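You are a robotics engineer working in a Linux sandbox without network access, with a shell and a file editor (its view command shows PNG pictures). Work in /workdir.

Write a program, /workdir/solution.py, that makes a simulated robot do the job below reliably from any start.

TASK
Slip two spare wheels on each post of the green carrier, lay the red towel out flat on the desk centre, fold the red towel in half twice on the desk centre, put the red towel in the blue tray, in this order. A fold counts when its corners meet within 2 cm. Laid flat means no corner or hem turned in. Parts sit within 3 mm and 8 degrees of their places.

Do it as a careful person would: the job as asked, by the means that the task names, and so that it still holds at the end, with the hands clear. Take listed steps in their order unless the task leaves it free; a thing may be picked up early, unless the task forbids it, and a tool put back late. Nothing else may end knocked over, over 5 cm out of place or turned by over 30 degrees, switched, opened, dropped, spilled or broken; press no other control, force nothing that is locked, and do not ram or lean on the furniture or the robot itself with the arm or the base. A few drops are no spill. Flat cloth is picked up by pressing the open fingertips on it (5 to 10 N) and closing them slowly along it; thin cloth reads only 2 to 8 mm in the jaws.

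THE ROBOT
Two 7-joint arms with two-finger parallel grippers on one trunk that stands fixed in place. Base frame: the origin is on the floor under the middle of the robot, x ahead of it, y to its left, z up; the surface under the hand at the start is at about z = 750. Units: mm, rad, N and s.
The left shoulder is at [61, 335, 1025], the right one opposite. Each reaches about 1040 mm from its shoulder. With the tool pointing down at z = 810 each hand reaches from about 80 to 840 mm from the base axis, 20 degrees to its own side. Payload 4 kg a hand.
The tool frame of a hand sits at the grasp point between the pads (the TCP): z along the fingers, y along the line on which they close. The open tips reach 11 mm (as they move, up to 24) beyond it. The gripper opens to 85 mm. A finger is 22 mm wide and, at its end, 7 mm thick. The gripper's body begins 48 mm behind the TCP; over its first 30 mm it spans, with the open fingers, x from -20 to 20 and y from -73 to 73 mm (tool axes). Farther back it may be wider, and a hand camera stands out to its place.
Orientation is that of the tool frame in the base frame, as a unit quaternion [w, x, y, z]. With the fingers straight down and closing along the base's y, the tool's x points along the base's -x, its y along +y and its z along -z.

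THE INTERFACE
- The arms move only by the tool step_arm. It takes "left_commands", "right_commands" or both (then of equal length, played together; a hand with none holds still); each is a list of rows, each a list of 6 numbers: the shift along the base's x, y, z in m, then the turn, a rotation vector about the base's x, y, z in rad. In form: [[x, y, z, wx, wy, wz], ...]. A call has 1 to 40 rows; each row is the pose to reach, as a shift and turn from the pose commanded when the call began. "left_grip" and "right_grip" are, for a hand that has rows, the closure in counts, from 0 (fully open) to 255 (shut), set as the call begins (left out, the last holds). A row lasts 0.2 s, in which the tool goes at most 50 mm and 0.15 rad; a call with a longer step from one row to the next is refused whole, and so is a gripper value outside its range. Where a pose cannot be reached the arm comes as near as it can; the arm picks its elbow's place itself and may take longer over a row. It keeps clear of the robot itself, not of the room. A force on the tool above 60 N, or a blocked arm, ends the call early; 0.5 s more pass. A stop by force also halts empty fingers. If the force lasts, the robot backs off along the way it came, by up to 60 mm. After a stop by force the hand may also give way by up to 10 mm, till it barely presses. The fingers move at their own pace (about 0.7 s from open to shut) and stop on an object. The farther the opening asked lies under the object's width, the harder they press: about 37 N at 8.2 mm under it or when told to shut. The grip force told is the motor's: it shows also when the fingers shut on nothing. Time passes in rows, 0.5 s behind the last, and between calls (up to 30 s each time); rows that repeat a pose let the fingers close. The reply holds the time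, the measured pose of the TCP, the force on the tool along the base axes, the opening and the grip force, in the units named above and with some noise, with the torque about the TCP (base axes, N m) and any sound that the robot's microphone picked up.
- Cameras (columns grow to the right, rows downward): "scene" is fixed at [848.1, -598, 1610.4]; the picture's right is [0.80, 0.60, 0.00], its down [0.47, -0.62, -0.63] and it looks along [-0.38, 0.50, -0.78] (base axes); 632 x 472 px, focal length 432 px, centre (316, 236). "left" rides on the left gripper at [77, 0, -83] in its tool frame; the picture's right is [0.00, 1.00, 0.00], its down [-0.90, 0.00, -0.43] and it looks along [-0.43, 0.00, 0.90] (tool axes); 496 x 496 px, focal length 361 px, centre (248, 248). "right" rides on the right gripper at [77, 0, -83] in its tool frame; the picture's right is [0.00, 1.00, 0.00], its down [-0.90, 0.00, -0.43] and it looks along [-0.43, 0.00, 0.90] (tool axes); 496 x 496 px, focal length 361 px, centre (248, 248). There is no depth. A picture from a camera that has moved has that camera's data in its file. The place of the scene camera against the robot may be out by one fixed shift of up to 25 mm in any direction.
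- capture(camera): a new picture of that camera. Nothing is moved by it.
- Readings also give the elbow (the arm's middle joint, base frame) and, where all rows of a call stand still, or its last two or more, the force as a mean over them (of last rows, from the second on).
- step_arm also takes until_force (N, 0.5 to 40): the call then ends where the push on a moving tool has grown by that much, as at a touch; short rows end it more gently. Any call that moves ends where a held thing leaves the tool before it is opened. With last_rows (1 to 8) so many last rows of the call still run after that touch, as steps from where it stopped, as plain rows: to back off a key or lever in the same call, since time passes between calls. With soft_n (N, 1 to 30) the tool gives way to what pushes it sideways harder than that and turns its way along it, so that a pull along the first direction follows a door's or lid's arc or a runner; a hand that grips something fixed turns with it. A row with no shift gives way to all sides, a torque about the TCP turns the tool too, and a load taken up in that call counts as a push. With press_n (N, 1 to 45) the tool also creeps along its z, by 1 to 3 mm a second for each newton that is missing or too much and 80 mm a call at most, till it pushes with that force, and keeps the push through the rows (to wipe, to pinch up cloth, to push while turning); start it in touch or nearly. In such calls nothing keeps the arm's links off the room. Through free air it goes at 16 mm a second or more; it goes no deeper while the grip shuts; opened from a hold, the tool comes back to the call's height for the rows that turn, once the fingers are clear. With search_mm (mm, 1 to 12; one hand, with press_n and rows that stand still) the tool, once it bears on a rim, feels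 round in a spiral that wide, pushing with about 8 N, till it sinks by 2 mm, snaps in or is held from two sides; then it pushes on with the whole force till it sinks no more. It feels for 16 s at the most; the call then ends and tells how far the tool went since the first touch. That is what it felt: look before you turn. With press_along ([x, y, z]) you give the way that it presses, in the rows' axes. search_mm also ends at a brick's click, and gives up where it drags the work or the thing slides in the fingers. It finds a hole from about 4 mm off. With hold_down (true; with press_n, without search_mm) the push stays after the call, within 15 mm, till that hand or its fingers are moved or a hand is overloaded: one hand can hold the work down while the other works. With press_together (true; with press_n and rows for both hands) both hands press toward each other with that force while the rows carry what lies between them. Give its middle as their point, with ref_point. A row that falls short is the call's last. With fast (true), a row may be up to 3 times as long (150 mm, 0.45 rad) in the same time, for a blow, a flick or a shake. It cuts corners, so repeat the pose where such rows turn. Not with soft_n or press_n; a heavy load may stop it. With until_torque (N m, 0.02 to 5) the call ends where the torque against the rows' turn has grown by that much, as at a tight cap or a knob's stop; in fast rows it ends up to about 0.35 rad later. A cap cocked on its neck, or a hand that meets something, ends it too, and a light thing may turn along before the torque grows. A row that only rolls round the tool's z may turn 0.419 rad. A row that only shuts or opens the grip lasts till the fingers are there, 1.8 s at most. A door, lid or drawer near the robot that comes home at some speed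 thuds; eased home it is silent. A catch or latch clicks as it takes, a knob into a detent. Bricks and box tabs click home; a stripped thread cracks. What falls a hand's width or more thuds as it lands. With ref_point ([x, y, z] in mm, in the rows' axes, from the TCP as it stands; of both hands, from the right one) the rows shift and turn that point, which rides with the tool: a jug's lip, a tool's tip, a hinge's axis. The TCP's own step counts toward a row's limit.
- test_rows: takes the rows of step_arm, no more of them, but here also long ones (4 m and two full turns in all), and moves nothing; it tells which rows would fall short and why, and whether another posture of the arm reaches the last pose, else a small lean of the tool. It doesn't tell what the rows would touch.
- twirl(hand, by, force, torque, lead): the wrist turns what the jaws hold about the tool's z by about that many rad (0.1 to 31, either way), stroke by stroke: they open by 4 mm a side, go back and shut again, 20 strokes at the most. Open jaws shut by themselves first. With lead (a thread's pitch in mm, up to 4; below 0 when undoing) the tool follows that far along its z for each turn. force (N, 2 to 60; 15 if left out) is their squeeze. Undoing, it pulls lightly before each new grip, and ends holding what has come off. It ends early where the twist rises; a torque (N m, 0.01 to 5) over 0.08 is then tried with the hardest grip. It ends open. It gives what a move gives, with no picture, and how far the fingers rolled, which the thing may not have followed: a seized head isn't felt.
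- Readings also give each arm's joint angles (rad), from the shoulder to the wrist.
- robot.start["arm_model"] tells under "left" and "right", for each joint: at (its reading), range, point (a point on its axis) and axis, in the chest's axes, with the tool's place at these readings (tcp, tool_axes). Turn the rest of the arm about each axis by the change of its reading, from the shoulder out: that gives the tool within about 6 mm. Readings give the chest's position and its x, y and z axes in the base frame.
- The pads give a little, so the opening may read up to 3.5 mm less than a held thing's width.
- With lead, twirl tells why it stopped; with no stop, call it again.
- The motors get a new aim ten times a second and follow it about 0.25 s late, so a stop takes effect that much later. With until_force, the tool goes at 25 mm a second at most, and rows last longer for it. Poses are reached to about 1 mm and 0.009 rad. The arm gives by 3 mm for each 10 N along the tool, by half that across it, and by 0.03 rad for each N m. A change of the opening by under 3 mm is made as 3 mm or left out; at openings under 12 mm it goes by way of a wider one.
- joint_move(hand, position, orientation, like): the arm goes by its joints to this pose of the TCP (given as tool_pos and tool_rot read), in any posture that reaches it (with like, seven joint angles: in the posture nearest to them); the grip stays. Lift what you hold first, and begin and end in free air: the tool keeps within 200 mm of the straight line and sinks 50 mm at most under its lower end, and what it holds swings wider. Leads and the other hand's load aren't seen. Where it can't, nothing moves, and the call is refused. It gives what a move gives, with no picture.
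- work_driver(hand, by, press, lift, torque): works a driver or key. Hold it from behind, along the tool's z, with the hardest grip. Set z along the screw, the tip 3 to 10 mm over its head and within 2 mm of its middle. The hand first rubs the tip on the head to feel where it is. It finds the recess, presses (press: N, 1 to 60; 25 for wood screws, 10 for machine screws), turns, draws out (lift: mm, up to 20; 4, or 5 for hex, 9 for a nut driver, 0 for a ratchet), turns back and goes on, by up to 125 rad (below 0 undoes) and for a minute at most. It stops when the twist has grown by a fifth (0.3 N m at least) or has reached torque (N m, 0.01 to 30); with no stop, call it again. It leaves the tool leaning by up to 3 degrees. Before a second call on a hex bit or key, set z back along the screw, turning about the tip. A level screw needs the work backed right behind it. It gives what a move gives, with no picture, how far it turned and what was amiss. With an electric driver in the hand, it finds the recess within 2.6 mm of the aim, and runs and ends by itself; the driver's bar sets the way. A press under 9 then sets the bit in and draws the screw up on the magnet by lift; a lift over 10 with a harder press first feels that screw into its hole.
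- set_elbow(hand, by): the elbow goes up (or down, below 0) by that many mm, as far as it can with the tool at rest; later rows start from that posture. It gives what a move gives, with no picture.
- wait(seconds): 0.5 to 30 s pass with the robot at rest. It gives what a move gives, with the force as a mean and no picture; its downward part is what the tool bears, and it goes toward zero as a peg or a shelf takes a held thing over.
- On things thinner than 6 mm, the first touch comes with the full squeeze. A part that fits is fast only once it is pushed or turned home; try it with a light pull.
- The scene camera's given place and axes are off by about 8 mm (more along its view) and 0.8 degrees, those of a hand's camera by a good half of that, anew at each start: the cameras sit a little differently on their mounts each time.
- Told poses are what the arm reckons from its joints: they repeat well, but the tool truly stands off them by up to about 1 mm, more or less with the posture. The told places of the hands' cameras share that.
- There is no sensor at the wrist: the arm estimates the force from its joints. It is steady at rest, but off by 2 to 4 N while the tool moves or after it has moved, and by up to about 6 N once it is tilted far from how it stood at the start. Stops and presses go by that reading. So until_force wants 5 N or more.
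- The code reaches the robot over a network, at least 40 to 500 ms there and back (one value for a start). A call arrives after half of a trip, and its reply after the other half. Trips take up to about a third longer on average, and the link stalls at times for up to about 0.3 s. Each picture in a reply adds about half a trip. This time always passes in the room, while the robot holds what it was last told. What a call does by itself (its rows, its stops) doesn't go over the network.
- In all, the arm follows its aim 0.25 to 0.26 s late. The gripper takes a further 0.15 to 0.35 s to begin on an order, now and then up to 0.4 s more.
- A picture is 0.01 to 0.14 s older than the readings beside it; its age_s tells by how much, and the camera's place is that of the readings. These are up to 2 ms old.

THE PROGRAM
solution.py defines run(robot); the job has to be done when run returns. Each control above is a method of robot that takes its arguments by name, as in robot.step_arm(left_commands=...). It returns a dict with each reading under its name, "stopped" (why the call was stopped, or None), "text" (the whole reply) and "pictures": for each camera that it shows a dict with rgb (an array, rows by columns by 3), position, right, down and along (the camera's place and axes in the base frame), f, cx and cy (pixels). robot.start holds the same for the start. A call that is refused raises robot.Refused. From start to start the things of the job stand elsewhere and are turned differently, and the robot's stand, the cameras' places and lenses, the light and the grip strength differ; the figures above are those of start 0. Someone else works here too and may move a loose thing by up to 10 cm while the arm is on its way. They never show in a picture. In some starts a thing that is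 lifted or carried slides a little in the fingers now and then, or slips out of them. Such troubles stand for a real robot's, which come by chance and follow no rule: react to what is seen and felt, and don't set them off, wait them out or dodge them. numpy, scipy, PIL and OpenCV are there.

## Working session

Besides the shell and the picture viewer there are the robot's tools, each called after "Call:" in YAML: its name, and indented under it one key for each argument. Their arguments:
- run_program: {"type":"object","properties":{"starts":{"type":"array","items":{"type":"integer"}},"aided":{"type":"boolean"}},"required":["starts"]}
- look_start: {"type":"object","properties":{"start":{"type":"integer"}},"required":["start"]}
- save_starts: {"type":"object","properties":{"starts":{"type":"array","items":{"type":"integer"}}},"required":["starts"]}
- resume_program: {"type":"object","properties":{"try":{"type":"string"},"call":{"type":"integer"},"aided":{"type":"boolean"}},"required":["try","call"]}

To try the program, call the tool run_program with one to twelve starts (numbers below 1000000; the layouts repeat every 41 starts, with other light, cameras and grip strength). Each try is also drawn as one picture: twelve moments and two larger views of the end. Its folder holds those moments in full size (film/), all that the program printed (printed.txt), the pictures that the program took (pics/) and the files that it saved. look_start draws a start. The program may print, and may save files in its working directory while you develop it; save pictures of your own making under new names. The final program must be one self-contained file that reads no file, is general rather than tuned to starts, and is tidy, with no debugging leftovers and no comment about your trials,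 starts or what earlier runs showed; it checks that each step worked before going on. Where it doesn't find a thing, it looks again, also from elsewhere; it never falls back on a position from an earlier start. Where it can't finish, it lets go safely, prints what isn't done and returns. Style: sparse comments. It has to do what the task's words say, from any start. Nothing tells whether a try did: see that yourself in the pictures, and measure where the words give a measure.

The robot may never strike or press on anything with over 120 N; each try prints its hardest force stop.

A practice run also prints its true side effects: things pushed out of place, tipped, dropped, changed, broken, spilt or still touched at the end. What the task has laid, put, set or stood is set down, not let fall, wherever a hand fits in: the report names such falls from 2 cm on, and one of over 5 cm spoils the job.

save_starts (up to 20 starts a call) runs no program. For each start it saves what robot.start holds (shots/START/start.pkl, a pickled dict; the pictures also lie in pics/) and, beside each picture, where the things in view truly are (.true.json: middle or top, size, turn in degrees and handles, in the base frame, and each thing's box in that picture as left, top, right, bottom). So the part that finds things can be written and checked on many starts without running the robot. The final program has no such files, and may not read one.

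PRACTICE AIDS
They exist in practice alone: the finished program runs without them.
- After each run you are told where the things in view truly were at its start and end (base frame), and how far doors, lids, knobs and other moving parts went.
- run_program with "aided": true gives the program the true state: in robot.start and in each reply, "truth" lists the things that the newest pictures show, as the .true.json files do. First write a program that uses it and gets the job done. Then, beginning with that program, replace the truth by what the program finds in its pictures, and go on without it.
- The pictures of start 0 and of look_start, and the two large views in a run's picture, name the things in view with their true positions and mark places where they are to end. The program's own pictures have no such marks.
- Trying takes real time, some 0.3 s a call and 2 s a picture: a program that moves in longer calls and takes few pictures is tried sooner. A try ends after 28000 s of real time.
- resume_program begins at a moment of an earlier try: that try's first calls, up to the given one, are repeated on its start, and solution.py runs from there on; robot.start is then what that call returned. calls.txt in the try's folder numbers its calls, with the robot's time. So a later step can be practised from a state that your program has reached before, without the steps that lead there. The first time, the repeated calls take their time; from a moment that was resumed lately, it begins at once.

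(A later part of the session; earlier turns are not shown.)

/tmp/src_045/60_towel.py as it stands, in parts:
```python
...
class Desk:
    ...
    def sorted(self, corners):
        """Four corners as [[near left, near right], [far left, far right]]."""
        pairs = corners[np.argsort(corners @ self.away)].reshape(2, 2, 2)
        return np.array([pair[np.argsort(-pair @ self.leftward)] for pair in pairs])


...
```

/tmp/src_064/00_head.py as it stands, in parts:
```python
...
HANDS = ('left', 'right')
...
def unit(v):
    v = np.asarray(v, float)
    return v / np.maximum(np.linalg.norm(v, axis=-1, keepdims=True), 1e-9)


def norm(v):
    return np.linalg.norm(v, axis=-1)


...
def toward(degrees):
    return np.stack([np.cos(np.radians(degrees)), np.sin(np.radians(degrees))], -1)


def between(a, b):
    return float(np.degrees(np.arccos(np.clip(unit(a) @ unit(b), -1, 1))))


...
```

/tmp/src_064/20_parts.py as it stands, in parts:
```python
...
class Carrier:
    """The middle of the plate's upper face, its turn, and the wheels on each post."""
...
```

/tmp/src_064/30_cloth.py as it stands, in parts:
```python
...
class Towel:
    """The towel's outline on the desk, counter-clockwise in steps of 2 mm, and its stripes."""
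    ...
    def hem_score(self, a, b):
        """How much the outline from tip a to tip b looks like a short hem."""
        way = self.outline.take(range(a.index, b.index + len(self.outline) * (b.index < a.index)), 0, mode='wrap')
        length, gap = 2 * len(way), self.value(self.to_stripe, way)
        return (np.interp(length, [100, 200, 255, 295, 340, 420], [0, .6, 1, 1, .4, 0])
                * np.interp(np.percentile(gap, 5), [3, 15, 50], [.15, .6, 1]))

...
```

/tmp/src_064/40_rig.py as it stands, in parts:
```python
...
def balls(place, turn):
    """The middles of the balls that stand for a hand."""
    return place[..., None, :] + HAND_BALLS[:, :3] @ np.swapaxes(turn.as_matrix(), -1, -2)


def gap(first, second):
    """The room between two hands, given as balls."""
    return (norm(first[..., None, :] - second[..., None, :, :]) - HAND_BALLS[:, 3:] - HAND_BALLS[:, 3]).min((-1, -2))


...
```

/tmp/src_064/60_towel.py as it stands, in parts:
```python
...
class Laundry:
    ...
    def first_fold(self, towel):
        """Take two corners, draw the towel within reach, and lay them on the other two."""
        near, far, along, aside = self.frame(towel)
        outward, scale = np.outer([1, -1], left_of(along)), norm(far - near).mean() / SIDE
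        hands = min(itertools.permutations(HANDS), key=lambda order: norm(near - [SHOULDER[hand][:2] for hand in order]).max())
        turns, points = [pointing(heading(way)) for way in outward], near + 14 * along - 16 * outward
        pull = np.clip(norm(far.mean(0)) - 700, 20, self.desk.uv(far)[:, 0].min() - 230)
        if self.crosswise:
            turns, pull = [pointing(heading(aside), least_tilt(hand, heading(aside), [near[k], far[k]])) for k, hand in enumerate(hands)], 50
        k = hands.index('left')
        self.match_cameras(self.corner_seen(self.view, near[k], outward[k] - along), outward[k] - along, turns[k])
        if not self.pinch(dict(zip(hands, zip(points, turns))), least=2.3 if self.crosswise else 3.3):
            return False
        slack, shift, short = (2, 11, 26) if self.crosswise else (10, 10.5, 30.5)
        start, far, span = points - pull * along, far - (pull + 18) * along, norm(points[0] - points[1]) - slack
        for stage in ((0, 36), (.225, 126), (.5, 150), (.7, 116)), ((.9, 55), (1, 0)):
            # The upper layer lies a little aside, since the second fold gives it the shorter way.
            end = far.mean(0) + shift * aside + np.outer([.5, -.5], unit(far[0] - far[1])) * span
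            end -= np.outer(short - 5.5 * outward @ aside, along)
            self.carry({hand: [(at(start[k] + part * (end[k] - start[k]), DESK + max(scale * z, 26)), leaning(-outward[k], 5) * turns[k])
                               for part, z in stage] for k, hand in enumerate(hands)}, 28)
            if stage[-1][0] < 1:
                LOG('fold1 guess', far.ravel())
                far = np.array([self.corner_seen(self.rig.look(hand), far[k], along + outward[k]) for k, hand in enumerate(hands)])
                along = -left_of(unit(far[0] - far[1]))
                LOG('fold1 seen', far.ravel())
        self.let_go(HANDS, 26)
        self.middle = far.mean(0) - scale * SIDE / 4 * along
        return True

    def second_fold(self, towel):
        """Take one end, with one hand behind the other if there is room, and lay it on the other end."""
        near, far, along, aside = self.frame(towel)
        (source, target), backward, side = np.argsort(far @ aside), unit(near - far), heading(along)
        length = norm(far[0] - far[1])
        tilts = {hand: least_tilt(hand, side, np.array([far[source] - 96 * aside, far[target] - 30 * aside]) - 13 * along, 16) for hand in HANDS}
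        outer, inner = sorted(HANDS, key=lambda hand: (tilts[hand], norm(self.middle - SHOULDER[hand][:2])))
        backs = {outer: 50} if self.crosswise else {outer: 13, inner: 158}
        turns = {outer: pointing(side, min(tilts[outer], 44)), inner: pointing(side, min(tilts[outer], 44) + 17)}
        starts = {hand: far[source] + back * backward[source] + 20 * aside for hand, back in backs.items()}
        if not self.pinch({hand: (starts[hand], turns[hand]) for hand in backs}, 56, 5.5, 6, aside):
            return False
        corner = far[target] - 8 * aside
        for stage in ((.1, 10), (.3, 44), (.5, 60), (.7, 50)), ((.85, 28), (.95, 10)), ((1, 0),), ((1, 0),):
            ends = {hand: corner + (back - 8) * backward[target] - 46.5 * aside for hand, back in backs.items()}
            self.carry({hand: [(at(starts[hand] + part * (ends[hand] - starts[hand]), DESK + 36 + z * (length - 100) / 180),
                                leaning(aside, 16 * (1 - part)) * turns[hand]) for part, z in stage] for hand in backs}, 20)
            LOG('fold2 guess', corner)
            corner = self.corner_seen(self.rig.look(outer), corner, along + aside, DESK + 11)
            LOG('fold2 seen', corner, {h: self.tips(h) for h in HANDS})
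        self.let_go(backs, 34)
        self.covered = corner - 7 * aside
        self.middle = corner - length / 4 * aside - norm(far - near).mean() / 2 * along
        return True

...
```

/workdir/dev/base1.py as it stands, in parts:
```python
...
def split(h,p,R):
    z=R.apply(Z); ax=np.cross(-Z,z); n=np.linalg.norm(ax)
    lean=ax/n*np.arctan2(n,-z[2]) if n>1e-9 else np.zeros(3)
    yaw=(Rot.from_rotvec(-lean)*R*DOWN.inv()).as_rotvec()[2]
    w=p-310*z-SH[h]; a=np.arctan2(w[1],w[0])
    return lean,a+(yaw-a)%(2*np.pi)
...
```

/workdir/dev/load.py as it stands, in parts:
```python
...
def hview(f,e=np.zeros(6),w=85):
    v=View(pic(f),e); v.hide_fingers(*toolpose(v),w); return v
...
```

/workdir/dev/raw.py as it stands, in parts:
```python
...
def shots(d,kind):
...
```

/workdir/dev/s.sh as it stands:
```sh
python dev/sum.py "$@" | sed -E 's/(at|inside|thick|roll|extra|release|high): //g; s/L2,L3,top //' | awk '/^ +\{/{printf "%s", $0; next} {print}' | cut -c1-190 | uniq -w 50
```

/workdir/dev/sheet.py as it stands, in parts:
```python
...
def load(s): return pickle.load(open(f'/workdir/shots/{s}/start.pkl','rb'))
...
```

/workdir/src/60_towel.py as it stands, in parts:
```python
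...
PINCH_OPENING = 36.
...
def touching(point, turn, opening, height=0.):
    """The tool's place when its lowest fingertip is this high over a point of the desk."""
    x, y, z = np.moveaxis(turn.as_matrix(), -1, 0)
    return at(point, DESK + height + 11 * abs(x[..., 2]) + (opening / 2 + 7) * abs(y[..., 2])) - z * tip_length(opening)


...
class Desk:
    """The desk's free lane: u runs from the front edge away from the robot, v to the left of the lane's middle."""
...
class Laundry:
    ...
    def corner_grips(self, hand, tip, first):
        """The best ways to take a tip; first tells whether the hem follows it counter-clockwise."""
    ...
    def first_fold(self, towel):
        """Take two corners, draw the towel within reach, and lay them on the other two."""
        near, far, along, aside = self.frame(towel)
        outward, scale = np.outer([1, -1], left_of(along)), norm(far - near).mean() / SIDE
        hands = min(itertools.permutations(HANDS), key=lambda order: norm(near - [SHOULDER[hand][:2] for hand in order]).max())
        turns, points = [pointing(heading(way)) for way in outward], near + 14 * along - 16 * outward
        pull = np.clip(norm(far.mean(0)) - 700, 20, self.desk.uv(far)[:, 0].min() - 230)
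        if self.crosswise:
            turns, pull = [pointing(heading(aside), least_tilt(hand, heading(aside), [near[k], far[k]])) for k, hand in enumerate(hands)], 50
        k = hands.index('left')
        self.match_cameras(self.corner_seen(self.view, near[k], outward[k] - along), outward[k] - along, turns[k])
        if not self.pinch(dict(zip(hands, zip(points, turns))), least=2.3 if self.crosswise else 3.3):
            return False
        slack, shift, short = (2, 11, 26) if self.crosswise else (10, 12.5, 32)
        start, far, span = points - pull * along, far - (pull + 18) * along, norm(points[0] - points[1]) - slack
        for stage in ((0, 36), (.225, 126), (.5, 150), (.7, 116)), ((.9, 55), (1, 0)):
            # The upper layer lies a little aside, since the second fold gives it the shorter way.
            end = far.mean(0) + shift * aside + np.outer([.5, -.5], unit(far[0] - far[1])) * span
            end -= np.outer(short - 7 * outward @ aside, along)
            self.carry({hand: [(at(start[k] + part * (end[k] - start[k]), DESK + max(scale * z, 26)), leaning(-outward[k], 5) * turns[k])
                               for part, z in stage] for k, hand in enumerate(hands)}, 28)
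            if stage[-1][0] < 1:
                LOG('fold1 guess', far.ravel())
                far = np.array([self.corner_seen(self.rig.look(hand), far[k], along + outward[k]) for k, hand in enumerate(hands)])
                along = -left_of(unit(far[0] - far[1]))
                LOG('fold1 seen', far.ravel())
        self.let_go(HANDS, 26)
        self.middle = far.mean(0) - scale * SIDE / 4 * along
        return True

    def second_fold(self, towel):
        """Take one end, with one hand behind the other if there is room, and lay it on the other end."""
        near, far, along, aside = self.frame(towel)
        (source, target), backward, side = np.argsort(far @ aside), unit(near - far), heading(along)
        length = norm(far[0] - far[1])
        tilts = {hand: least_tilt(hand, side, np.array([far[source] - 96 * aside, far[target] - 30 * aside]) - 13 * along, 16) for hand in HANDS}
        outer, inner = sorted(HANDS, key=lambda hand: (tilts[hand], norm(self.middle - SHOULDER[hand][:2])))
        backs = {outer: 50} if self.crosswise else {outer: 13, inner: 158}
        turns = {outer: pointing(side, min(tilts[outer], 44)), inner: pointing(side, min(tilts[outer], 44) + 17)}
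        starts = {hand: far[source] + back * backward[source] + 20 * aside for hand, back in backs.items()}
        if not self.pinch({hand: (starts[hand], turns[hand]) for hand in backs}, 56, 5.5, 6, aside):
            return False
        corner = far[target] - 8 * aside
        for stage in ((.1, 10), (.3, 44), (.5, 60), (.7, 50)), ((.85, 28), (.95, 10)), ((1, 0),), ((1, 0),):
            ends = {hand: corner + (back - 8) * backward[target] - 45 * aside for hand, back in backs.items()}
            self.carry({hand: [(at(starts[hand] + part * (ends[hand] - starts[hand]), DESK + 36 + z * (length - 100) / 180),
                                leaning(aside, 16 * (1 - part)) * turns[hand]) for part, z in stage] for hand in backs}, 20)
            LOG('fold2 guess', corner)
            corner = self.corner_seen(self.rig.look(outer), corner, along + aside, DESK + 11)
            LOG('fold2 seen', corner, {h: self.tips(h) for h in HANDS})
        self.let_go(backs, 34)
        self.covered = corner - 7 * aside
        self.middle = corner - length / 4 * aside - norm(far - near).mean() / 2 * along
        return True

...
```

View /tmp/a.png

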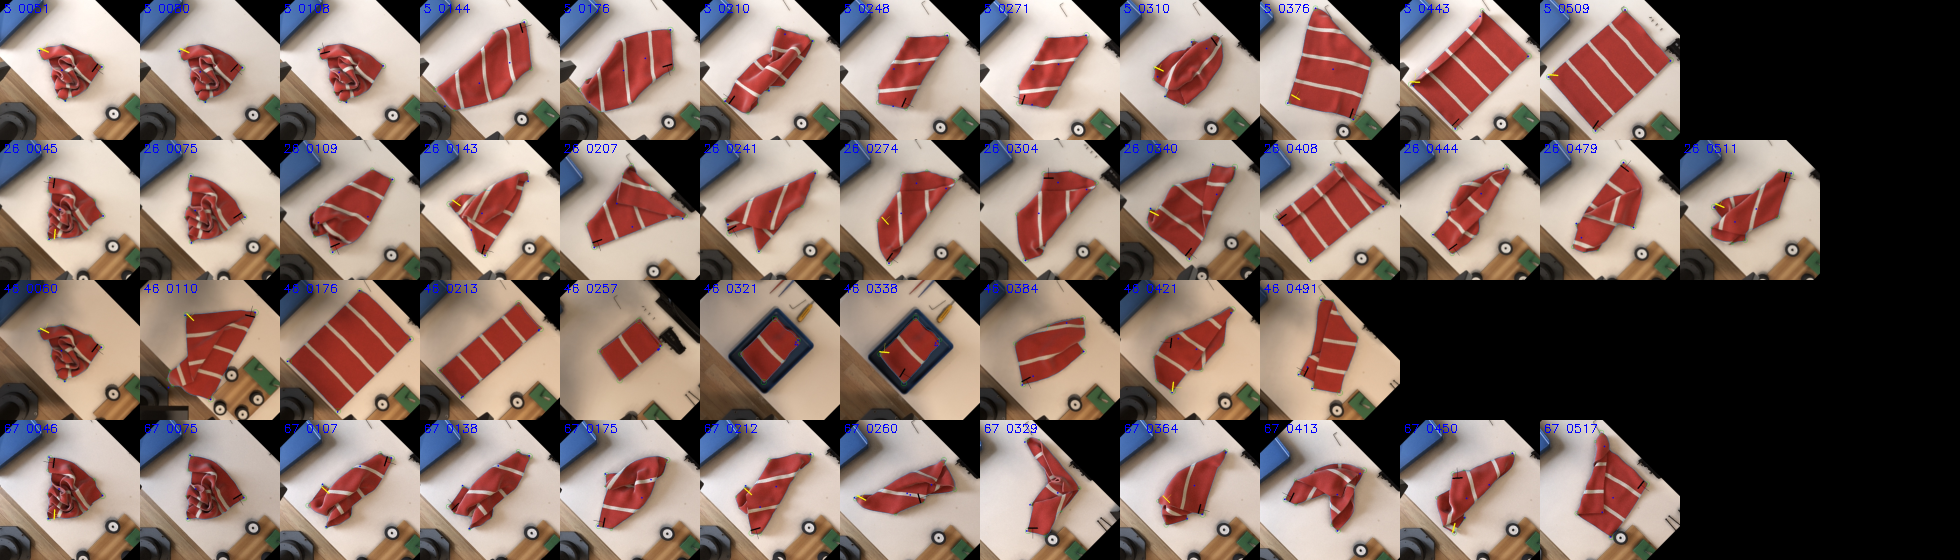

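```bash
cd /workdir; python - <<'E'
p='src/60_towel.py'; s=open(p).read()
def rep(a,b,n=1):
    global s
    assert s.count(a)==n,(a,s.count(a)); s=s.replace(a,b)
rep("(10, 12.5, 32)","(10, 10.5, 30.5)")
rep("short - 7 * outward @ aside","short - 5.5 * outward @ aside")
rep(" 45 * aside"," 46.5 * aside")
open(p,'w').write(s)
E
for d in 065_start5 065_start26 065_start46 065_start67 063_start5 063_start87 063_start128 063_start149 063_start108; do echo == $d; grep -E "^(choose|pinch)" runs/$d/log.txt | head -3 | sed -E 's/[()]//g; s/ +/ /g' | cut -c1-230; done
```

```text
== 065_start5
choose [2.05, 1.28, 1.17, 1.13] {'left': [ 545.3 , -371.05], [-23.27, -40. ], -55.03, 1.0, 'right': [ 477.93, -566.87], [-126.96, 0. ], -135.03, 0.0}
pinch {'left': [ 545.3 , -371.05], [ 547.04, -373.61, 765.04], 4.3, 'right': [ 477.93, -566.87], [ 478.66, -567.01, 758. ], 0.4}
pinched {'left': 4.0, 'right': 0.4}
== 065_start26
choose [1.53, 1.29, 1.19, 1.03] {'left': [ 413.81, -480.41], [-94.32, -50. ], 55.07, 1.55, 'right': [ 610.39, -477.41], [81.48, 0. ], -44.92, 0.0}
pinch {'left': [ 413.81, -480.41], [ 417.01, -483.12, 766.56], 3.2, 'right': [ 610.39, -477.41], [ 610.71, -477.01, 756.7 ], 0.0}
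pinched {'left': 3.2, 'right': 0.0}
== 065_start46
choose [2.08, 1.58, 1.36, 1.29] {'left': [ 545.91, -373.69], [-25.16, -40. ], -55.19, 1.0, 'right': [ 478.72, -567.75], [-127.41, 0. ], -135.19, 0.0}
pinch {'left': [ 545.91, -373.69], [ 547.22, -376.92, 765.1 ], 4.4, 'right': [ 478.72, -567.75], [ 479.83, -567.94, 757.8 ], 4.0}
pinched {'left': 4.0, 'right': 4.0}
== 065_start67
choose [1.56, 1.3, 1.21, 1.0] {'left': [ 411.33, -482.42], [-93.23, -50. ], 54.79, 1.55, 'right': [ 609.26, -479.84], [81.77, 0. ], -45.20, 0.0}
pinch {'left': [ 411.33, -482.42], [ 413.79, -485.11, 766.24], 1.7, 'right': [ 609.26, -479.84], [ 610.23, -480.2 , 758.6 ], 0.0}
pinched {'left': 1.7, 'right': 0.0}
== 063_start5
choose [2.16, 1.29, 1.28, 1.27] {'left': [ 545.78, -371.27], [-24.6, -40. ], -55.02, 1.0, 'right': [ 477.73, -566.99], [-128.09, 0. ], -135.02, 0.0}
pinch {'left': [ 545.78, -371.27], [ 546.84, -373.42, 763.19], 3.6, 'right': [ 477.73, -566.99], [ 479.91, -567.51, 758.2 ], 4.3}
pinched {'left': 3.1, 'right': 4.0}
== 063_start87
choose [2.12, 1.29, 1.26, 1.21] {'left': [ 538.83, -368.85], [-22.67, -40. ], -55.00, 1.0, 'right': [ 476.48, -566.74], [-127.14, 0. ], -135.00, 0.0}
pinch {'left': [ 538.83, -368.85], [ 540.76, -372.15, 763.73], 2.8, 'right': [ 476.48, -566.74], [ 478.66, -567.2 , 759. ], 3.2}
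pinched {'left': 2.5, 'right': 3.2}
== 063_start128
choose [2.11, 1.34, 1.28, 1.21] {'left': [ 545.85, -371.12], [-24.73, -40. ], -54.91, 1.0, 'right': [ 478.79, -567.48], [-126.74, 0. ], -134.91, 0.0}
pinch {'left': [ 545.85, -371.12], [ 547.8 , -372.6 , 762.86], 4.4, 'right': [ 478.79, -567.48], [ 479.94, -568.49, 758.4 ], 4.0}
pinched {'left': 4.4, 'right': 4.0}
== 063_start149
choose [1.56, 1.3, 1.22, 1.02] {'left': [ 413.88, -480.23], [-94.41, -50. ], 55.08, 1.55, 'right': [ 611.3 , -477.35], [81.04, 0. ], -44.91, 0.0}
pinch {'left': [ 413.88, -480.23], [ 418.45, -482.81, 766.14], 3.2, 'right': [ 611.3 , -477.35], [ 610.91, -477.43, 757.6 ], 0.0}
pinched {'left': 3.2, 'right': 0.0}
== 063_start108
choose [1.69, 1.3, 1.24, 1.1] {'left': [ 412.89, -480.59], [-92.88, -50. ], 55.00, 1.55, 'right': [ 610.98, -477.96], [80.68, 0. ], -44.99, 0.0}
pinch {'left': [ 412.89, -480.59], [ 414.99, -483.72, 767.43], 3.6, 'right': [ 610.98, -477.96], [ 612.34, -477.61, 756.4 ], 0.5}
pinched {'left': 2.9, 'right': 0.0}
```

```bash
cd /workdir; python - <<'E'
import cv2,glob,numpy as np
F=[]
for s,idx in ((5,(0,3,4,6)),(26,(0,2,5,6,9,10,11)),(67,(2,4,9,11))):
    G=sorted(glob.glob(f'runs/065_start{s}/plan_*.jpg')); F+=[(s,G[i]) for i in idx]
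ims=[cv2.putText(cv2.resize(cv2.imread(f),(330,330),interpolation=cv2.INTER_AREA),str(s)+' '+f[-9:-5],(3,14),0,.5,(255,0,0),1) for s,f in F]
cv2.imwrite('/tmp/a.png',np.vstack([np.hstack(ims[i:i+5]) for i in range(0,15,5)]))
E
```

```text
(no output)
```

View /tmp/a.png

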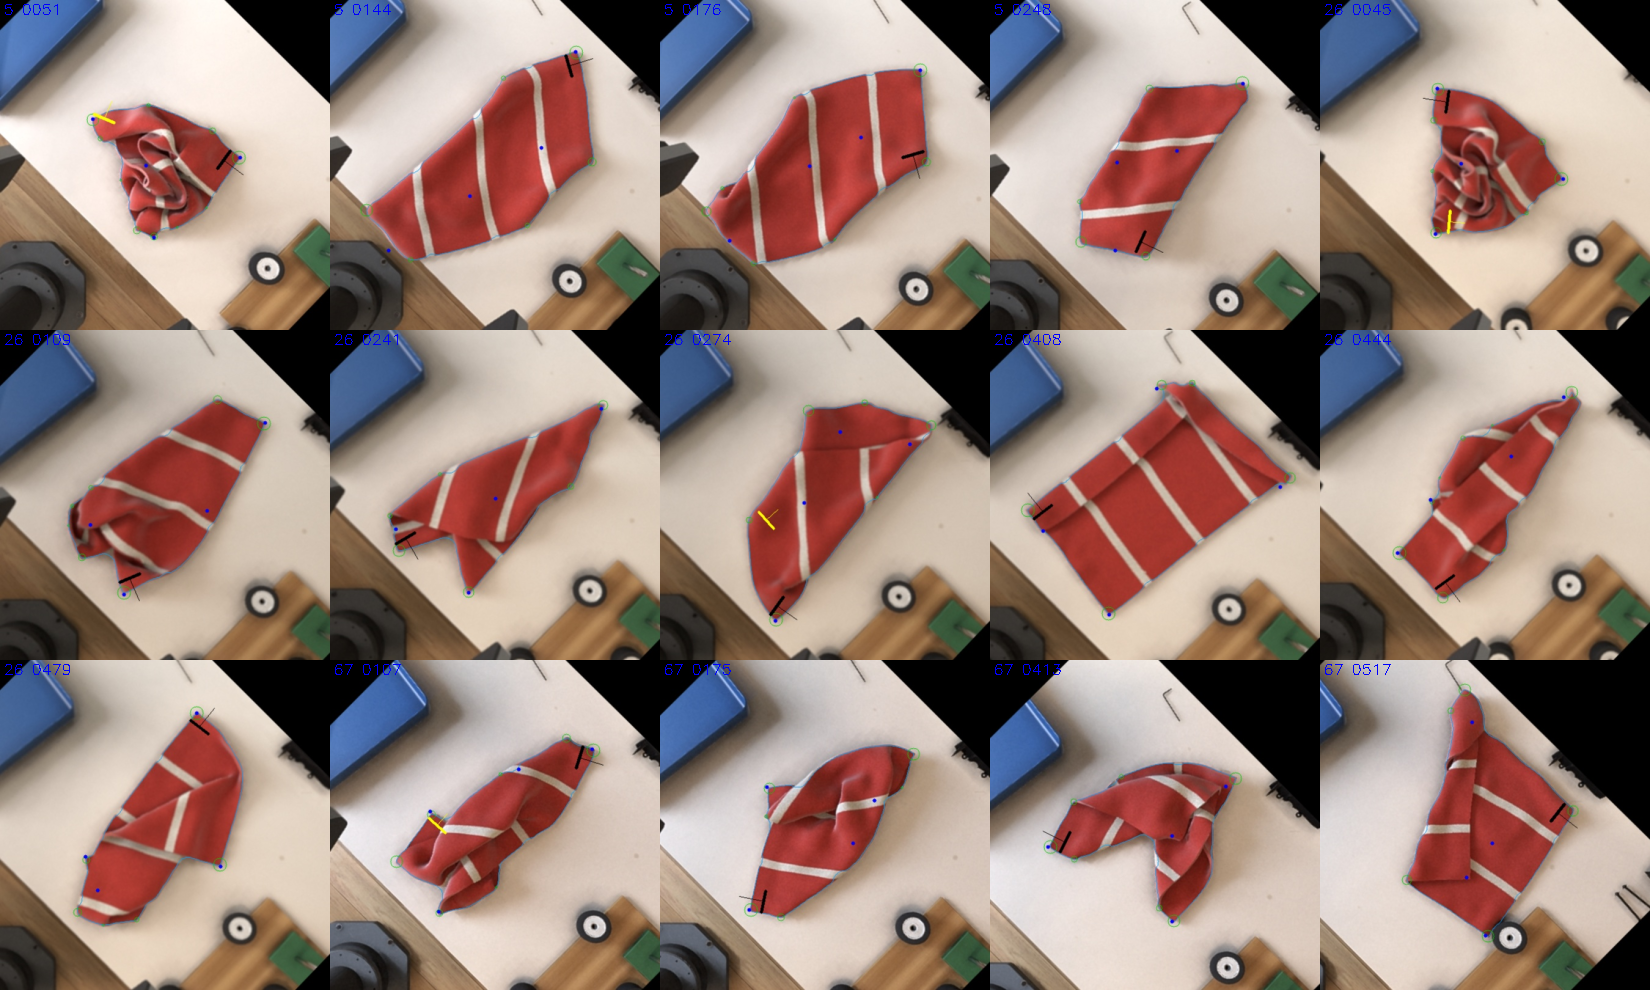

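```bash
cd /workdir; cat > dev/t_pin.py <<'E'
import glob,re,numpy as np,collections
num=lambda l:[float(x) for x in re.findall(r'-?\d+\.?\d*',l)]
R=[]
for d in sorted(glob.glob('/workdir/runs/06[1-9]_*')):
    try: L=open(d+'/log.txt').read().split('\n')
    except: continue
    turned=int(d.split('start')[1])%41 in (5,26)
    for i,l in enumerate(L):
        if l.startswith('choose'):
            blk=[]
            for m in L[i+1:i+12]:
                blk.append(m)
                if m.startswith('pinched'): break
            else: continue
            hands=re.findall(r"'(left|right)'",l); g=np.array(num(l[l.index('{'):])).reshape(len(hands),6)
            p=np.array(num(next(m for m in blk if m.startswith('pinch ')))).reshape(len(hands),6); o=num(blk[-1])
            stop=[m for m in blk if 'stop' in m and 'changed by' in m]
            for k,h in enumerate(hands):
                R.append((turned,len(hands),h,abs(g[k,3]),abs(g[1-k,3]) if len(hands)>1 else -1,bool(stop), stop and h in stop[0],p[k,4],o[k],p[1-k,4] if len(hands)>1 else 0))
T=collections.defaultdict(list)
for t,n,h,a,b,s,me,z,o,z2 in R:
    T[t,n,'own tilt',a].append(o<2.3)
    if a<=10: T[t,n,'other tilt',b].append(o<2.3); T[t,n,'stop',(s,bool(me))].append(o<2.3)
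for k in sorted(T,key=str): print(k,sum(T[k]),len(T[k]))
E
python dev/t_pin.py
```

```text
(False, 1, 'other tilt', -1) 2 28
(False, 1, 'own tilt', np.float64(0.0)) 2 26
(False, 1, 'own tilt', np.float64(10.0)) 0 2
(False, 1, 'own tilt', np.float64(20.0)) 0 1
(False, 1, 'stop', (False, False)) 2 16
(False, 1, 'stop', (True, True)) 0 12
(False, 2, 'other tilt', np.float64(0.0)) 7 317
(False, 2, 'other tilt', np.float64(10.0)) 5 77
(False, 2, 'other tilt', np.float64(20.0)) 4 33
(False, 2, 'other tilt', np.float64(30.0)) 1 22
(False, 2, 'other tilt', np.float64(40.0)) 0 13
(False, 2, 'other tilt', np.float64(50.0)) 0 9
(False, 2, 'other tilt', np.float64(60.0)) 0 2
(False, 2, 'own tilt', np.float64(0.0)) 9 373
(False, 2, 'own tilt', np.float64(10.0)) 8 100
(False, 2, 'own tilt', np.float64(20.0)) 3 71
(False, 2, 'own tilt', np.float64(30.0)) 0 51
(False, 2, 'own tilt', np.float64(40.0)) 2 38
(False, 2, 'own tilt', np.float64(50.0)) 0 19
(False, 2, 'own tilt', np.float64(60.0)) 0 4
(False, 2, 'stop', (False, False)) 17 441
(False, 2, 'stop', (True, False)) 0 13
(False, 2, 'stop', (True, True)) 0 19
(True, 1, 'other tilt', -1) 2 64
(True, 1, 'own tilt', np.float64(0.0)) 2 61
(True, 1, 'own tilt', np.float64(10.0)) 0 3
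(True, 1, 'stop', (False, False)) 1 60
(True, 1, 'stop', (True, True)) 1 4
(True, 2, 'other tilt', np.float64(20.0)) 0 1
(True, 2, 'other tilt', np.float64(30.0)) 0 5
(True, 2, 'other tilt', np.float64(40.0)) 2 22
(True, 2, 'other tilt', np.float64(50.0)) 9 32
(True, 2, 'other tilt', np.float64(60.0)) 1 10
(True, 2, 'own tilt', np.float64(0.0)) 12 64
(True, 2, 'own tilt', np.float64(10.0)) 0 6
(True, 2, 'own tilt', np.float64(20.0)) 1 11
(True, 2, 'own tilt', np.float64(30.0)) 2 9
(True, 2, 'own tilt', np.float64(40.0)) 3 24
(True, 2, 'own tilt', np.float64(50.0)) 6 32
(True, 2, 'own tilt', np.float64(60.0)) 0 10
(True, 2, 'stop', (False, False)) 11 62
(True, 2, 'stop', (True, False)) 0 1
(True, 2, 'stop', (True, True)) 1 7
```

```bash
cd /workdir/dev; cat > t_one.py <<'E'
from raw import *
rows=[];ims={}
for d in sorted(os.listdir('/workdir/runs')):
    if d[:3] not in ('062','063','065') or int(d.split('start')[1])%41 not in (5,26): continue
    L=open('/workdir/runs/'+d+'/log.txt').read().split('\n'); S=shots(d,'choose'); n=0; k=-1
    tr=num(next(l for l in L if l.startswith('tray'))); hd=tr[4]; O=np.array(tr[5:7])-205*toward(hd); A=np.array([toward(hd),toward(hd+90)])
    for i,l in enumerate(L):
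        if l.startswith('tray'): n=0
        if l.startswith('choose'): n+=1; k+=1; ch=l
        if l.startswith('laid') and "'left'" not in l:
            side=(0,45,90)[n%3]; n+=1
            if k+1>=len(S) or "'left'" in ch: continue
            g=num(ch[ch.index('{'):]); C0=S[k]['C'][:,:2]; j=norm(C0-g[:2]).argmin()
            if norm(C0[j]-g[:2])>45: continue
            fac=toward(g[2])@unit(C0[j]-g[:2])
            s=S[k+1]; C=s['C'][:,:2]; v=hview(s['file'],s['err']); t=Towel(v,C.mean(0))
            tips=[x.point for x in t.tips()]; vis=[min(norm(p-c) for p in tips)<14 for c in C]
            o=j^1
            print(side,'%+.1f'%fac,d[4:],j,'held',int(vis[j]),'partner',int(vis[o]),((C[o]-O)@A.T).round(),'others',[int(vis[m]) for m in range(4) if m not in (j,o)],[((C[m]-O)@A.T).round().tolist() for m in range(4) if m not in (j,o)],'next',len(re.findall("'(left|right)'",s['line'])))
E
python t_one.py | sort -k1,1n -k2,2n; rm -f log.txt; grep -m1 -h "look right" ../runs/065_start98/log.txt | tail -1;  grep -h "look right" ../runs/065_start98/log.txt | tail -1
```

```text
0 -1.0 start149 2 held 0 partner 0 [325.  66.] others [1, 1] [[71.0, 53.0], [154.0, -61.0]] next 2
0 -1.0 start26 3 held 0 partner 0 [321.  51.] others [0, 1] [[197.0, 11.0], [27.0, -92.0]] next 2
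0 -1.0 start5 2 held 0 partner 0 [145.  53.] others [1, 1] [[111.0, -21.0], [332.0, 55.0]] next 2
0 -0.9 start26 1 held 1 partner 0 [183.  26.] others [0, 1] [[216.0, 39.0], [3.0, -50.0]] next 2
0 -0.8 start26 3 held 0 partner 0 [281.   9.] others [1, 1] [[38.0, 29.0], [137.0, 52.0]] next 1
0 -0.4 start26 2 held 1 partner 0 [291. -33.] others [1, 1] [[72.0, 109.0], [40.0, -135.0]] next 2
0 +0.4 start67 0 held 1 partner 1 [ 180. -105.] others [0, 1] [[237.0, -5.0], [127.0, -76.0]] next 2
0 +0.4 start67 2 held 1 partner 0 [216.  55.] others [1, 0] [[-11.0, -102.0], [104.0, 56.0]] next 2
0 +0.5 start46 1 held 0 partner 0 [220.  -9.] others [1, 0] [[36.0, -62.0], [199.0, 69.0]] next 2
0 +0.6 start108 3 held 1 partner 1 [264.  48.] others [1, 0] [[66.0, 86.0], [96.0, 17.0]] next 2
0 +0.6 start128 3 held 1 partner 0 [165.   9.] others [0, 0] [[122.0, -47.0], [178.0, 13.0]] next 1
0 +0.6 start46 2 held 1 partner 0 [195.  19.] others [0, 1] [[180.0, -27.0], [90.0, -75.0]] next 1
0 +0.7 start26 1 held 1 partner 1 [ 226. -106.] others [1, 0] [[89.0, -65.0], [195.0, 107.0]] next 1
0 +0.7 start46 0 held 1 partner 0 [194.   7.] others [0, 1] [[139.0, -29.0], [118.0, -54.0]] next 1
0 +0.7 start46 0 held 1 partner 1 [177. 122.] others [1, 0] [[50.0, -108.0], [206.0, 27.0]] next 2
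0 +0.7 start5 0 held 1 partner 0 [266.  -5.] others [0, 0] [[80.0, -49.0], [184.0, 51.0]] next 1
0 +0.7 start5 3 held 1 partner 0 [273. -48.] others [0, 0] [[134.0, -21.0], [-23.0, 10.0]] next 1
0 +1.0 start87 0 held 1 partner 0 [164.  -3.] others [1, 0] [[-18.0, -76.0], [173.0, 61.0]] next 2
45 -0.9 start128 0 held 0 partner 1 [422.   6.] others [0, 1] [[216.0, 30.0], [-9.0, -11.0]] next 1
45 +0.1 start149 0 held 1 partner 1 [ 187. -104.] others [0, 0] [[99.0, 12.0], [173.0, -5.0]] next 1
45 +0.7 start108 0 held 1 partner 0 [203. -19.] others [0, 0] [[-39.0, 72.0], [123.0, 44.0]] next 1
45 +0.7 start108 2 held 1 partner 0 [157.   3.] others [1, 0] [[63.0, -75.0], [131.0, 78.0]] next 2
45 +0.7 start128 2 held 1 partner 1 [171. -92.] others [0, 0] [[148.0, 88.0], [143.0, 7.0]] next 2
45 +0.7 start26 0 held 1 partner 0 [212.   4.] others [0, 1] [[118.0, 26.0], [101.0, 123.0]] next 2
45 +0.7 start26 1 held 0 partner 0 [164.  18.] others [1, 0] [[57.0, -105.0], [90.0, 2.0]] next 2
45 +0.7 start26 1 held 1 partner 0 [196.   9.] others [1, 0] [[56.0, -68.0], [46.0, 89.0]] next 1
45 +0.7 start67 2 held 1 partner 0 [220.  -5.] others [0, 1] [[121.0, -18.0], [139.0, 80.0]] next 2
45 +0.7 start67 2 held 1 partner 0 [256. -18.] others [1, 0] [[99.0, -42.0], [157.0, 7.0]] next 2
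45 +0.8 start46 2 held 1 partner 0 [215.   1.] others [1, 0] [[37.0, 57.0], [160.0, 39.0]] next 1
45 +0.8 start46 3 held 0 partner 0 [178. -62.] others [1, 0] [[50.0, -96.0], [126.0, 14.0]] next 1
90 +0.7 start108 0 held 0 partner 0 [268.  -9.] others [1, 0] [[114.0, 105.0], [259.0, 27.0]] next 1
90 +0.7 start108 2 held 1 partner 0 [264. -24.] others [1, 0] [[8.0, 89.0], [127.0, -62.0]] next 1
90 +0.7 start108 2 held 1 partner 0 [272.  31.] others [1, 1] [[103.0, 99.0], [42.0, -70.0]] next 1
90 +0.7 start128 2 held 1 partner 0 [225. -15.] others [0, 1] [[99.0, -5.0], [75.0, -40.0]] next 1
90 +0.7 start149 2 held 1 partner 0 [260. -16.] others [1, 1] [[27.0, 58.0], [47.0, -81.0]] next 1
90 +0.7 start149 2 held 1 partner 0 [267.  29.] others [1, 1] [[105.0, 97.0], [43.0, -34.0]] next 1
90 +0.7 start26 0 held 1 partner 0 [224.  24.] others [0, 1] [[83.0, -43.0], [84.0, -82.0]] next 2
90 +0.7 start26 2 held 1 partner 0 [240. -37.] others [0, 1] [[89.0, 82.0], [47.0, -38.0]] next 1
90 +0.7 start26 2 held 1 partner 0 [254.   9.] others [1, 1] [[83.0, 90.0], [83.0, -41.0]] next 1
90 +0.7 start26 2 held 1 partner 1 [186. -78.] others [0, 0] [[174.0, 68.0], [167.0, -61.0]] next 2
90 +0.7 start5 3 held 1 partner 0 [263.   5.] others [0, 0] [[170.0, 31.0], [-9.0, 37.0]] next 1
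90 +0.7 start67 2 held 1 partner 0 [264.  40.] others [0, 0] [[112.0, 107.0], [98.0, 16.0]] next 1
90 +0.7 start67 2 held 1 partner 0 [292.  62.] others [1, 1] [[141.0, 115.0], [35.0, -11.0]] next 2
  look right 17.1 [([[679.0, 179.0, 753.0], [599.0, 86.0, 756.0], [817.0, 55.0, 753.0], [756.0, 318.0, 753.0]], 0.36, 825.0)]
  look right 548.9 [([[910.0, -1.0, 756.0], [912.0, 265.0, 753.0], [520.0, 265.0, 753.0], [521.0, -12.0, 753.0]], 0.99, 761.0)]
```

```bash
cd /workdir/dev; cat t_choose.py; grep -m2 -E "^(carrier|survey)" ../runs/065_start5/log.txt
```

```text
from load import *
import types
os.chdir('/tmp')
ims=[]
for s in (1,5,11,13,14,23):
    os.chdir('/workdir'); T=things(s); os.chdir('/tmp'); g=lambda n:[t for t in T if t['name']==n][0]
    e=np.load(f'/workdir/dev/mount{s}.npy')
    v=hview(pics(f'023_start{s}','right')[9],e)
    m=np.array(g('red towel')['centre'][:2]); t=Towel(v,m)
    O=np.array(g('desk centre')['top'][:2]); away=toward(-45. if s==5 else 0.)
    c=g('green wheel carrier'); car=Carrier(at(c['centre'][:2],762),Rot.from_euler('z',c['yaw'],degrees=True))
    tr=g('pit tray'); d=Desk(O-205*away,away,car,t.middle); d.put_tray(np.array(tr["top"][:2]),toward(tr["yaw"]+90))
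    print(s,d.uv(O))
    l=Laundry(None,car); l.desk=d; t0=time.time(); G=l.choose(t); print(time.time()-t0,{h:(g.point,g.turn.as_euler('ZYX',degrees=True),g.side,g.cost) for h,g in G.items()})
    ex=[]
    for h,g_ in G.items():
        p=at(g_.point,0); y=g_.turn.apply([0,18,0]); col=(255,255,0) if h=='left' else (0,0,0)
        ex+=[(p-y,p+y,col),(p,p+g_.turn.apply([40,0,0]),col)]
    ims.append(drawtowel(v,t,g('red towel')['own_corners'],200,ex))
tile(ims,3,sc=1.)
carrier ((0, 0), ([ 300.6 , -745.94,  766.55]), ([-0., -0.,  1.]), 45.02) [ 299.72 -745.69  764.  ]
survey None True [ 469.46 -470.4 ]
```

```bash
cd /workdir/dev; cat > t_pairs.py <<'E'
from raw import *
import pickle
from multiprocessing import Pool
def one(d):
    L=open('/workdir/runs/'+d+'/log.txt').read().split('\n'); S=shots(d,'choose'); out=[]
    tr=num(next(l for l in L if l.startswith('tray'))); hd=tr[4]; O=np.array(tr[5:7])-205*toward(hd)
    c=num([l for l in L if l.startswith('carrier')][-1]); car=Carrier(c[2:5],Rot.from_euler('z',c[8],degrees=True))
    desk=Desk(O,toward(hd),car,O); desk.tray=(np.array(tr[:2]),np.array(tr[2:4]))
    l=Laundry(None,car); l.desk=desk
    for s in S:
        C=s['C'][:,:2]; t=Towel(hview(s['file'],s['err']),C.mean(0))
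        if not t.found: continue
        tips=sorted(t.tips(),key=lambda x:-x.score)[:7]; who={x.index:(int(norm(C-x.point).argmin()) if norm(C-x.point).min()<20 else -1) for x in tips}
        ways={(h,x.index,f):l.corner_grips(h,x,f) for h in HANDS for x in tips for f in (True,False)}; P=[]
        for (a,b),(first,second) in itertools.product(itertools.permutations(tips,2),(HANDS,HANDS[::-1])):
            grips={first:ways[first,a.index,True],second:ways[second,b.index,False]}
            if min(g.cost for g in grips['left'])>6 or norm(a.point-b.point)<80: continue
            left,right=(np.array([balls(touching(g.point,g.turn,PINCH_OPENING),g.turn) for g in grips[h]]) for h in HANDS)
            cost=np.add.outer(*([g.cost for g in grips[h]] for h in HANDS))+np.maximum(20-gap(left[:,None],right),0)/6
            i,j=np.unravel_index(cost.argmin(),cost.shape)
            crossed=max(between(grips['left'][i].point-grips['right'][j].point,toward(90))-90,0)
            A,B=who[a.index],who[b.index]; kind='no' if min(A,B)<0 or A==B else ('hem' if A^1==B else 'diag' if A^2==B else 'side')
            P.append((a.score,b.score,t.hem_score(a,b),cost.min(),crossed,norm(a.point-b.point),kind))
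        one=[(x.score-min(ways['right',x.index,f][0].cost for f in (True,False)),who[x.index]) for x in tips]
        out.append((s['name'],s['clock'],P,max(one)))
    return out
D=[d for d in sorted(os.listdir('/workdir/runs')) if d[:3] in ('062','063','065') and int(d.split('start')[1])%41 in (5,26)]
R=sum(Pool(8).map(one,D),[]); pickle.dump(R,open('/tmp/R.pkl','wb')); print(len(R))
E
nproc; time OMP_NUM_THREADS=1 python t_pairs.py; rm -f log.txt
cat > t_pairs2.py <<'E'
import pickle,collections
R=pickle.load(open('/tmp/R.pkl','rb'))
print('feasible hem',sum(any(p[6]=='hem' and p[3]<4 and p[4]<20 for p in P) for _,_,P,_ in R),'of',len(R))
for name,f,hmin,dmin in [('now',lambda a,b,h,c:a+b+h-.5*c,.05,110),('bias.4',lambda a,b,h,c:a+b+h-.5*c+.4,.05,110),('bias.8',lambda a,b,h,c:a+b+h-.5*c+.8,.05,110),
   ('nohem .4',lambda a,b,h,c:a+b+h-.5*c+.4,-1,110),('nohem .8',lambda a,b,h,c:a+b+h-.5*c+.8,-1,110),('c.3',lambda a,b,h,c:a+b+h-.3*c,-1,110),('halfhem',lambda a,b,h,c:a+b+.5*h+.5-.3*c,-1,110),('halfhem2',lambda a,b,h,c:a+b+.5*h+.3-.3*c,-1,110),('halfhem3',lambda a,b,h,c:a+b+.5*h+.3-.3*c,-1,90)]:
    K=collections.Counter()
    for n,t,P,one in R:
        o=[(f(*p[:4])-p[4]/20,p[6]) for p in P if p[2]>hmin and p[5]>dmin]+[(one[0]+.3,'one' if one[1]>=0 else 'one-no')]
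        K[max(o)[1]]+=1
    print(name,dict(sorted(K.items())))
for n,t,P,one in R:
    H=[p for p in P if p[6]=='hem' and p[3]<5]
    if H:
        p=max(H,key=lambda p:p[0]+p[1]+p[2]-.5*p[3]-p[4]/20); sc=p[0]+p[1]+p[2]-.5*p[3]-p[4]/20
        if sc<one[0]+.3 or p[2]<=.05: print(n,t,['%.2f'%x for x in p[:6]],'%.2f'%(one[0]+.3))
E
python t_pairs2.py
```

```text
2
140
feasible hem 69 of 140
now {'diag': 14, 'hem': 45, 'no': 19, 'one': 46, 'one-no': 14, 'side': 2}
bias.4 {'diag': 17, 'hem': 47, 'no': 37, 'one': 24, 'one-no': 11, 'side': 4}
bias.8 {'diag': 18, 'hem': 49, 'no': 58, 'one': 6, 'one-no': 4, 'side': 5}
nohem .4 {'diag': 22, 'hem': 46, 'no': 51, 'one': 7, 'one-no': 4, 'side': 10}
nohem .8 {'diag': 23, 'hem': 46, 'no': 54, 'one': 3, 'one-no': 2, 'side': 12}
c.3 {'diag': 19, 'hem': 50, 'no': 44, 'one': 12, 'one-no': 8, 'side': 7}
halfhem {'diag': 22, 'hem': 47, 'no': 52, 'one': 3, 'one-no': 2, 'side': 14}
halfhem2 {'diag': 22, 'hem': 47, 'no': 52, 'one': 3, 'one-no': 2, 'side': 14}
halfhem3 {'diag': 22, 'hem': 47, 'no': 52, 'one': 3, 'one-no': 2, 'side': 14}
062/108 46.4 ['1.00', '0.95', '0.86', '3.47', '0.00', '250.87'] 1.30
062/108 75.3 ['1.00', '0.94', '0.82', '4.41', '0.00', '254.94'] 1.30
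062/108 108.5 ['0.25', '0.96', '0.21', '0.84', '0.00', '175.88'] 1.30
062/149 55.5 ['1.00', '0.92', '0.86', '3.56', '0.00', '250.46'] 1.30
062/149 88.7 ['1.00', '0.95', '0.83', '4.13', '0.00', '255.93'] 1.30
062/149 125.3 ['0.71', '0.78', '0.00', '1.21', '0.00', '123.85'] 1.23
062/149 201.3 ['0.39', '0.65', '0.48', '1.18', '0.00', '153.72'] 1.19
063/108 50.2 ['0.99', '0.94', '0.86', '4.12', '0.00', '250.89'] 1.29
063/108 79.2 ['1.00', '0.95', '0.82', '4.37', '0.00', '254.25'] 1.30
063/108 181.5 ['0.74', '0.65', '0.00', '1.34', '0.00', '152.59'] 1.04
063/128 260.1 ['0.96', '0.78', '0.00', '1.34', '0.00', '137.71'] 1.26
063/128 509.2 ['0.50', '0.95', '0.00', '1.04', '0.00', '257.29'] 1.25
063/149 52.5 ['1.00', '0.93', '0.87', '4.10', '0.00', '250.71'] 1.30
063/149 87.2 ['0.93', '1.00', '0.00', '4.96', '0.00', '260.63'] 1.30
063/149 124.4 ['0.47', '0.45', '0.09', '0.93', '0.00', '148.84'] 1.28
063/26 46.3 ['1.00', '0.96', '0.85', '3.40', '0.00', '250.08'] 1.30
063/26 76.7 ['0.99', '0.93', '0.81', '3.67', '0.00', '252.98'] 1.29
063/26 110.5 ['0.35', '0.62', '0.36', '1.27', '0.00', '123.93'] 1.23
063/46 414.4 ['0.76', '0.99', '0.00', '1.50', '0.00', '176.22'] 1.29
063/5 155.2 ['0.78', '0.52', '0.27', '1.30', '0.00', '139.86'] 1.24
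063/5 183.6 ['0.62', '0.56', '0.20', '1.61', '0.00', '135.33'] 1.28
063/67 47.3 ['1.00', '0.91', '0.87', '4.25', '0.00', '251.37'] 1.30
063/67 154.7 ['0.58', '0.57', '0.13', '4.51', '0.00', '227.97'] 1.25
063/87 390.1 ['0.70', '0.85', '0.15', '1.83', '0.00', '252.64'] 1.06
065/26 45.8 ['1.00', '0.93', '0.85', '3.44', '0.00', '250.47'] 1.30
065/26 75.8 ['0.99', '0.95', '0.79', '4.76', '0.00', '258.86'] 1.29
065/26 444.0 ['0.27', '0.99', '0.00', '1.55', '0.00', '98.88'] 1.29
065/46 384.7 ['1.00', '0.80', '0.88', '2.86', '0.00', '265.38'] 1.30
065/5 210.6 ['1.00', '0.34', '0.12', '1.23', '0.00', '171.25'] 1.30
065/5 310.9 ['0.66', '0.59', '0.09', '2.40', '0.00', '237.27'] 0.96
065/67 46.7 ['1.00', '0.91', '0.86', '3.60', '0.00', '251.47'] 1.30
065/67 107.8 ['0.55', '0.49', '0.12', '0.96', '0.00', '163.03'] 1.24
065/67 138.1 ['0.50', '0.37', '0.14', '0.63', '0.00', '166.99'] 1.26
real	2m56.699s
user	5m0.278s
sys	0m41.954s
```

```bash
cd /workdir; for r in 062 063 065; do bash dev/s.sh $r 2>&1 | awk '/^==/{s=$2%41; p=(s==5||s==26)} p' | grep -E "^==|f1|seco|stow|False" | cut -c1-170; done
```

```text
== 87  rounds 222
   f1 target [3,-4] source [-3,14] jaws 4 4 dims [404,394,135,136]  has  gap [ 7. 12.]
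   seco MAX 12 jaws 7 [[6,-1],[-1,3],[7,-6]] z [5,10,25,28] dims [187,202,142,138]  has  gap [12. 11.]
   stow MAX 17 jaws 16 [[8,-11],[-3,2],[3,-3]] z [16,18,33,34] dims [181,199,146,124]  has  gap [18.]  feel [([25.9, 24.1, 23.7]), ([21.8, 19.8, 20. ])] 
== 108 
== 128  rounds 222
   f1 target [-8,-3] source [-5,17] jaws 4 4 dims [403,400,137,135]  has  gap [28. 17.]
   seco MAX 18 jaws 7 [[-6,-1],[-2,-1],[10,-9]] z [3,9,19,25] dims [192,199,150,147]  NOT  gap [9. 7.]
   stow MAX 25 jaws 18 [[17,-1],[20,3],[25,1]] z [17,27,39,42] dims [188,190,151,127]  has  gap [10.]  feel [([29.2, 27.4, 26.4]), ([24.2, 21.9, 21.8])] 
== 149  rounds 2rrr22
   f1 target [-14,-13] source [-13,34] jaws 3 3 dims [400,394,136,137]  has  gap [23.  5.]
   seco MAX 84 jaws 6 [[-14,-13],[-25,4],[1,-75]] z [3,11,26,18] dims [180,202,160,126]  NOT
== 5  rounds 222r222
   f1 target [4,-2] source [-7,12] jaws 4 4 dims [403,399,135,133]  has  gap [18.  8.]
   seco MAX 18 jaws 6 [[5,1],[0,6],[12,-8]] z [3,8,22,22] dims [187,203,140,144]  has  gap [17.  9.]
   stow MAX 16 jaws 16 [[7,-4],[0,7],[13,0]] z [14,16,28,29] dims [176,197,145,119]  has  gap [18.]  in tray [115.  83.] 
== 26  
== 46  
== 67  rounds 2rr222r222
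   f1 target [-17,4] source [-7,25] jaws 4 4 dims [405,403,136,139]  has  gap [25. 24.]
   seco MAX 24 jaws 7 [[-17,3],[-6,-9],[1,-13]] z [4,11,13,30] dims [194,197,155,142]  has  gap [12. 12.]
   stow MAX 30 jaws 17 [[-24,9],[-13,-2],[1,-6]] z [7,22,21,27] dims [183,199,163,128]  NOT  gap [10.]  in tray [112.  88.] 
== 87  
== 108  rounds 2rrrrr22
   f1 target [-1,3] source [-3,18] jaws 4 3 dims [402,403,136,133]  has  gap [10. 16.]
   seco MAX 39 jaws 8 [[0,3],[15,-18],[23,-28]] z [3,10,6,15] dims [181,191,144,162]  NOT  gap [38. 35.] 
== 128  
== 149  rounds 2rrr222
   f1 target [-2,-4] source [-19,20] jaws 2 3 dims [400,397,137,133]  has  gap [ 4. 22.]
   seco MAX 18 jaws 6 [[-3,-4],[-13,0],[0,-12]] z [3,9,15,32] dims [186,199,153,139]  has  gap [18. 17.]
   stow MAX 18 jaws 18 [[-12,-2],[-16,0],[1,-6]] z [7,14,24,27] dims [173,203,156,118]  has  gap [8.]  in tray [111.  83.] 
== 5  
== 26  
== 46  rounds 22
   f1 target [-1,3] source [1,7] jaws 4 4 dims [403,400,137,135]  has  gap [8. 7.]
   seco MAX 17 jaws 8 [[1,4],[-4,15],[2,-1]] z [3,8,24,24] dims [196,213,139,134]  has  gap [17. 15.]
   stow MAX 20 jaws 16 [[-6,8],[-7,19],[6,5]] z [7,10,20,24] dims [193,211,147,135]  has  gap [17.]  in tray [111.  79.] : parted 98 98 : parted 168 176 
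== 67  : parted 145 150 : parted 130 134 
```

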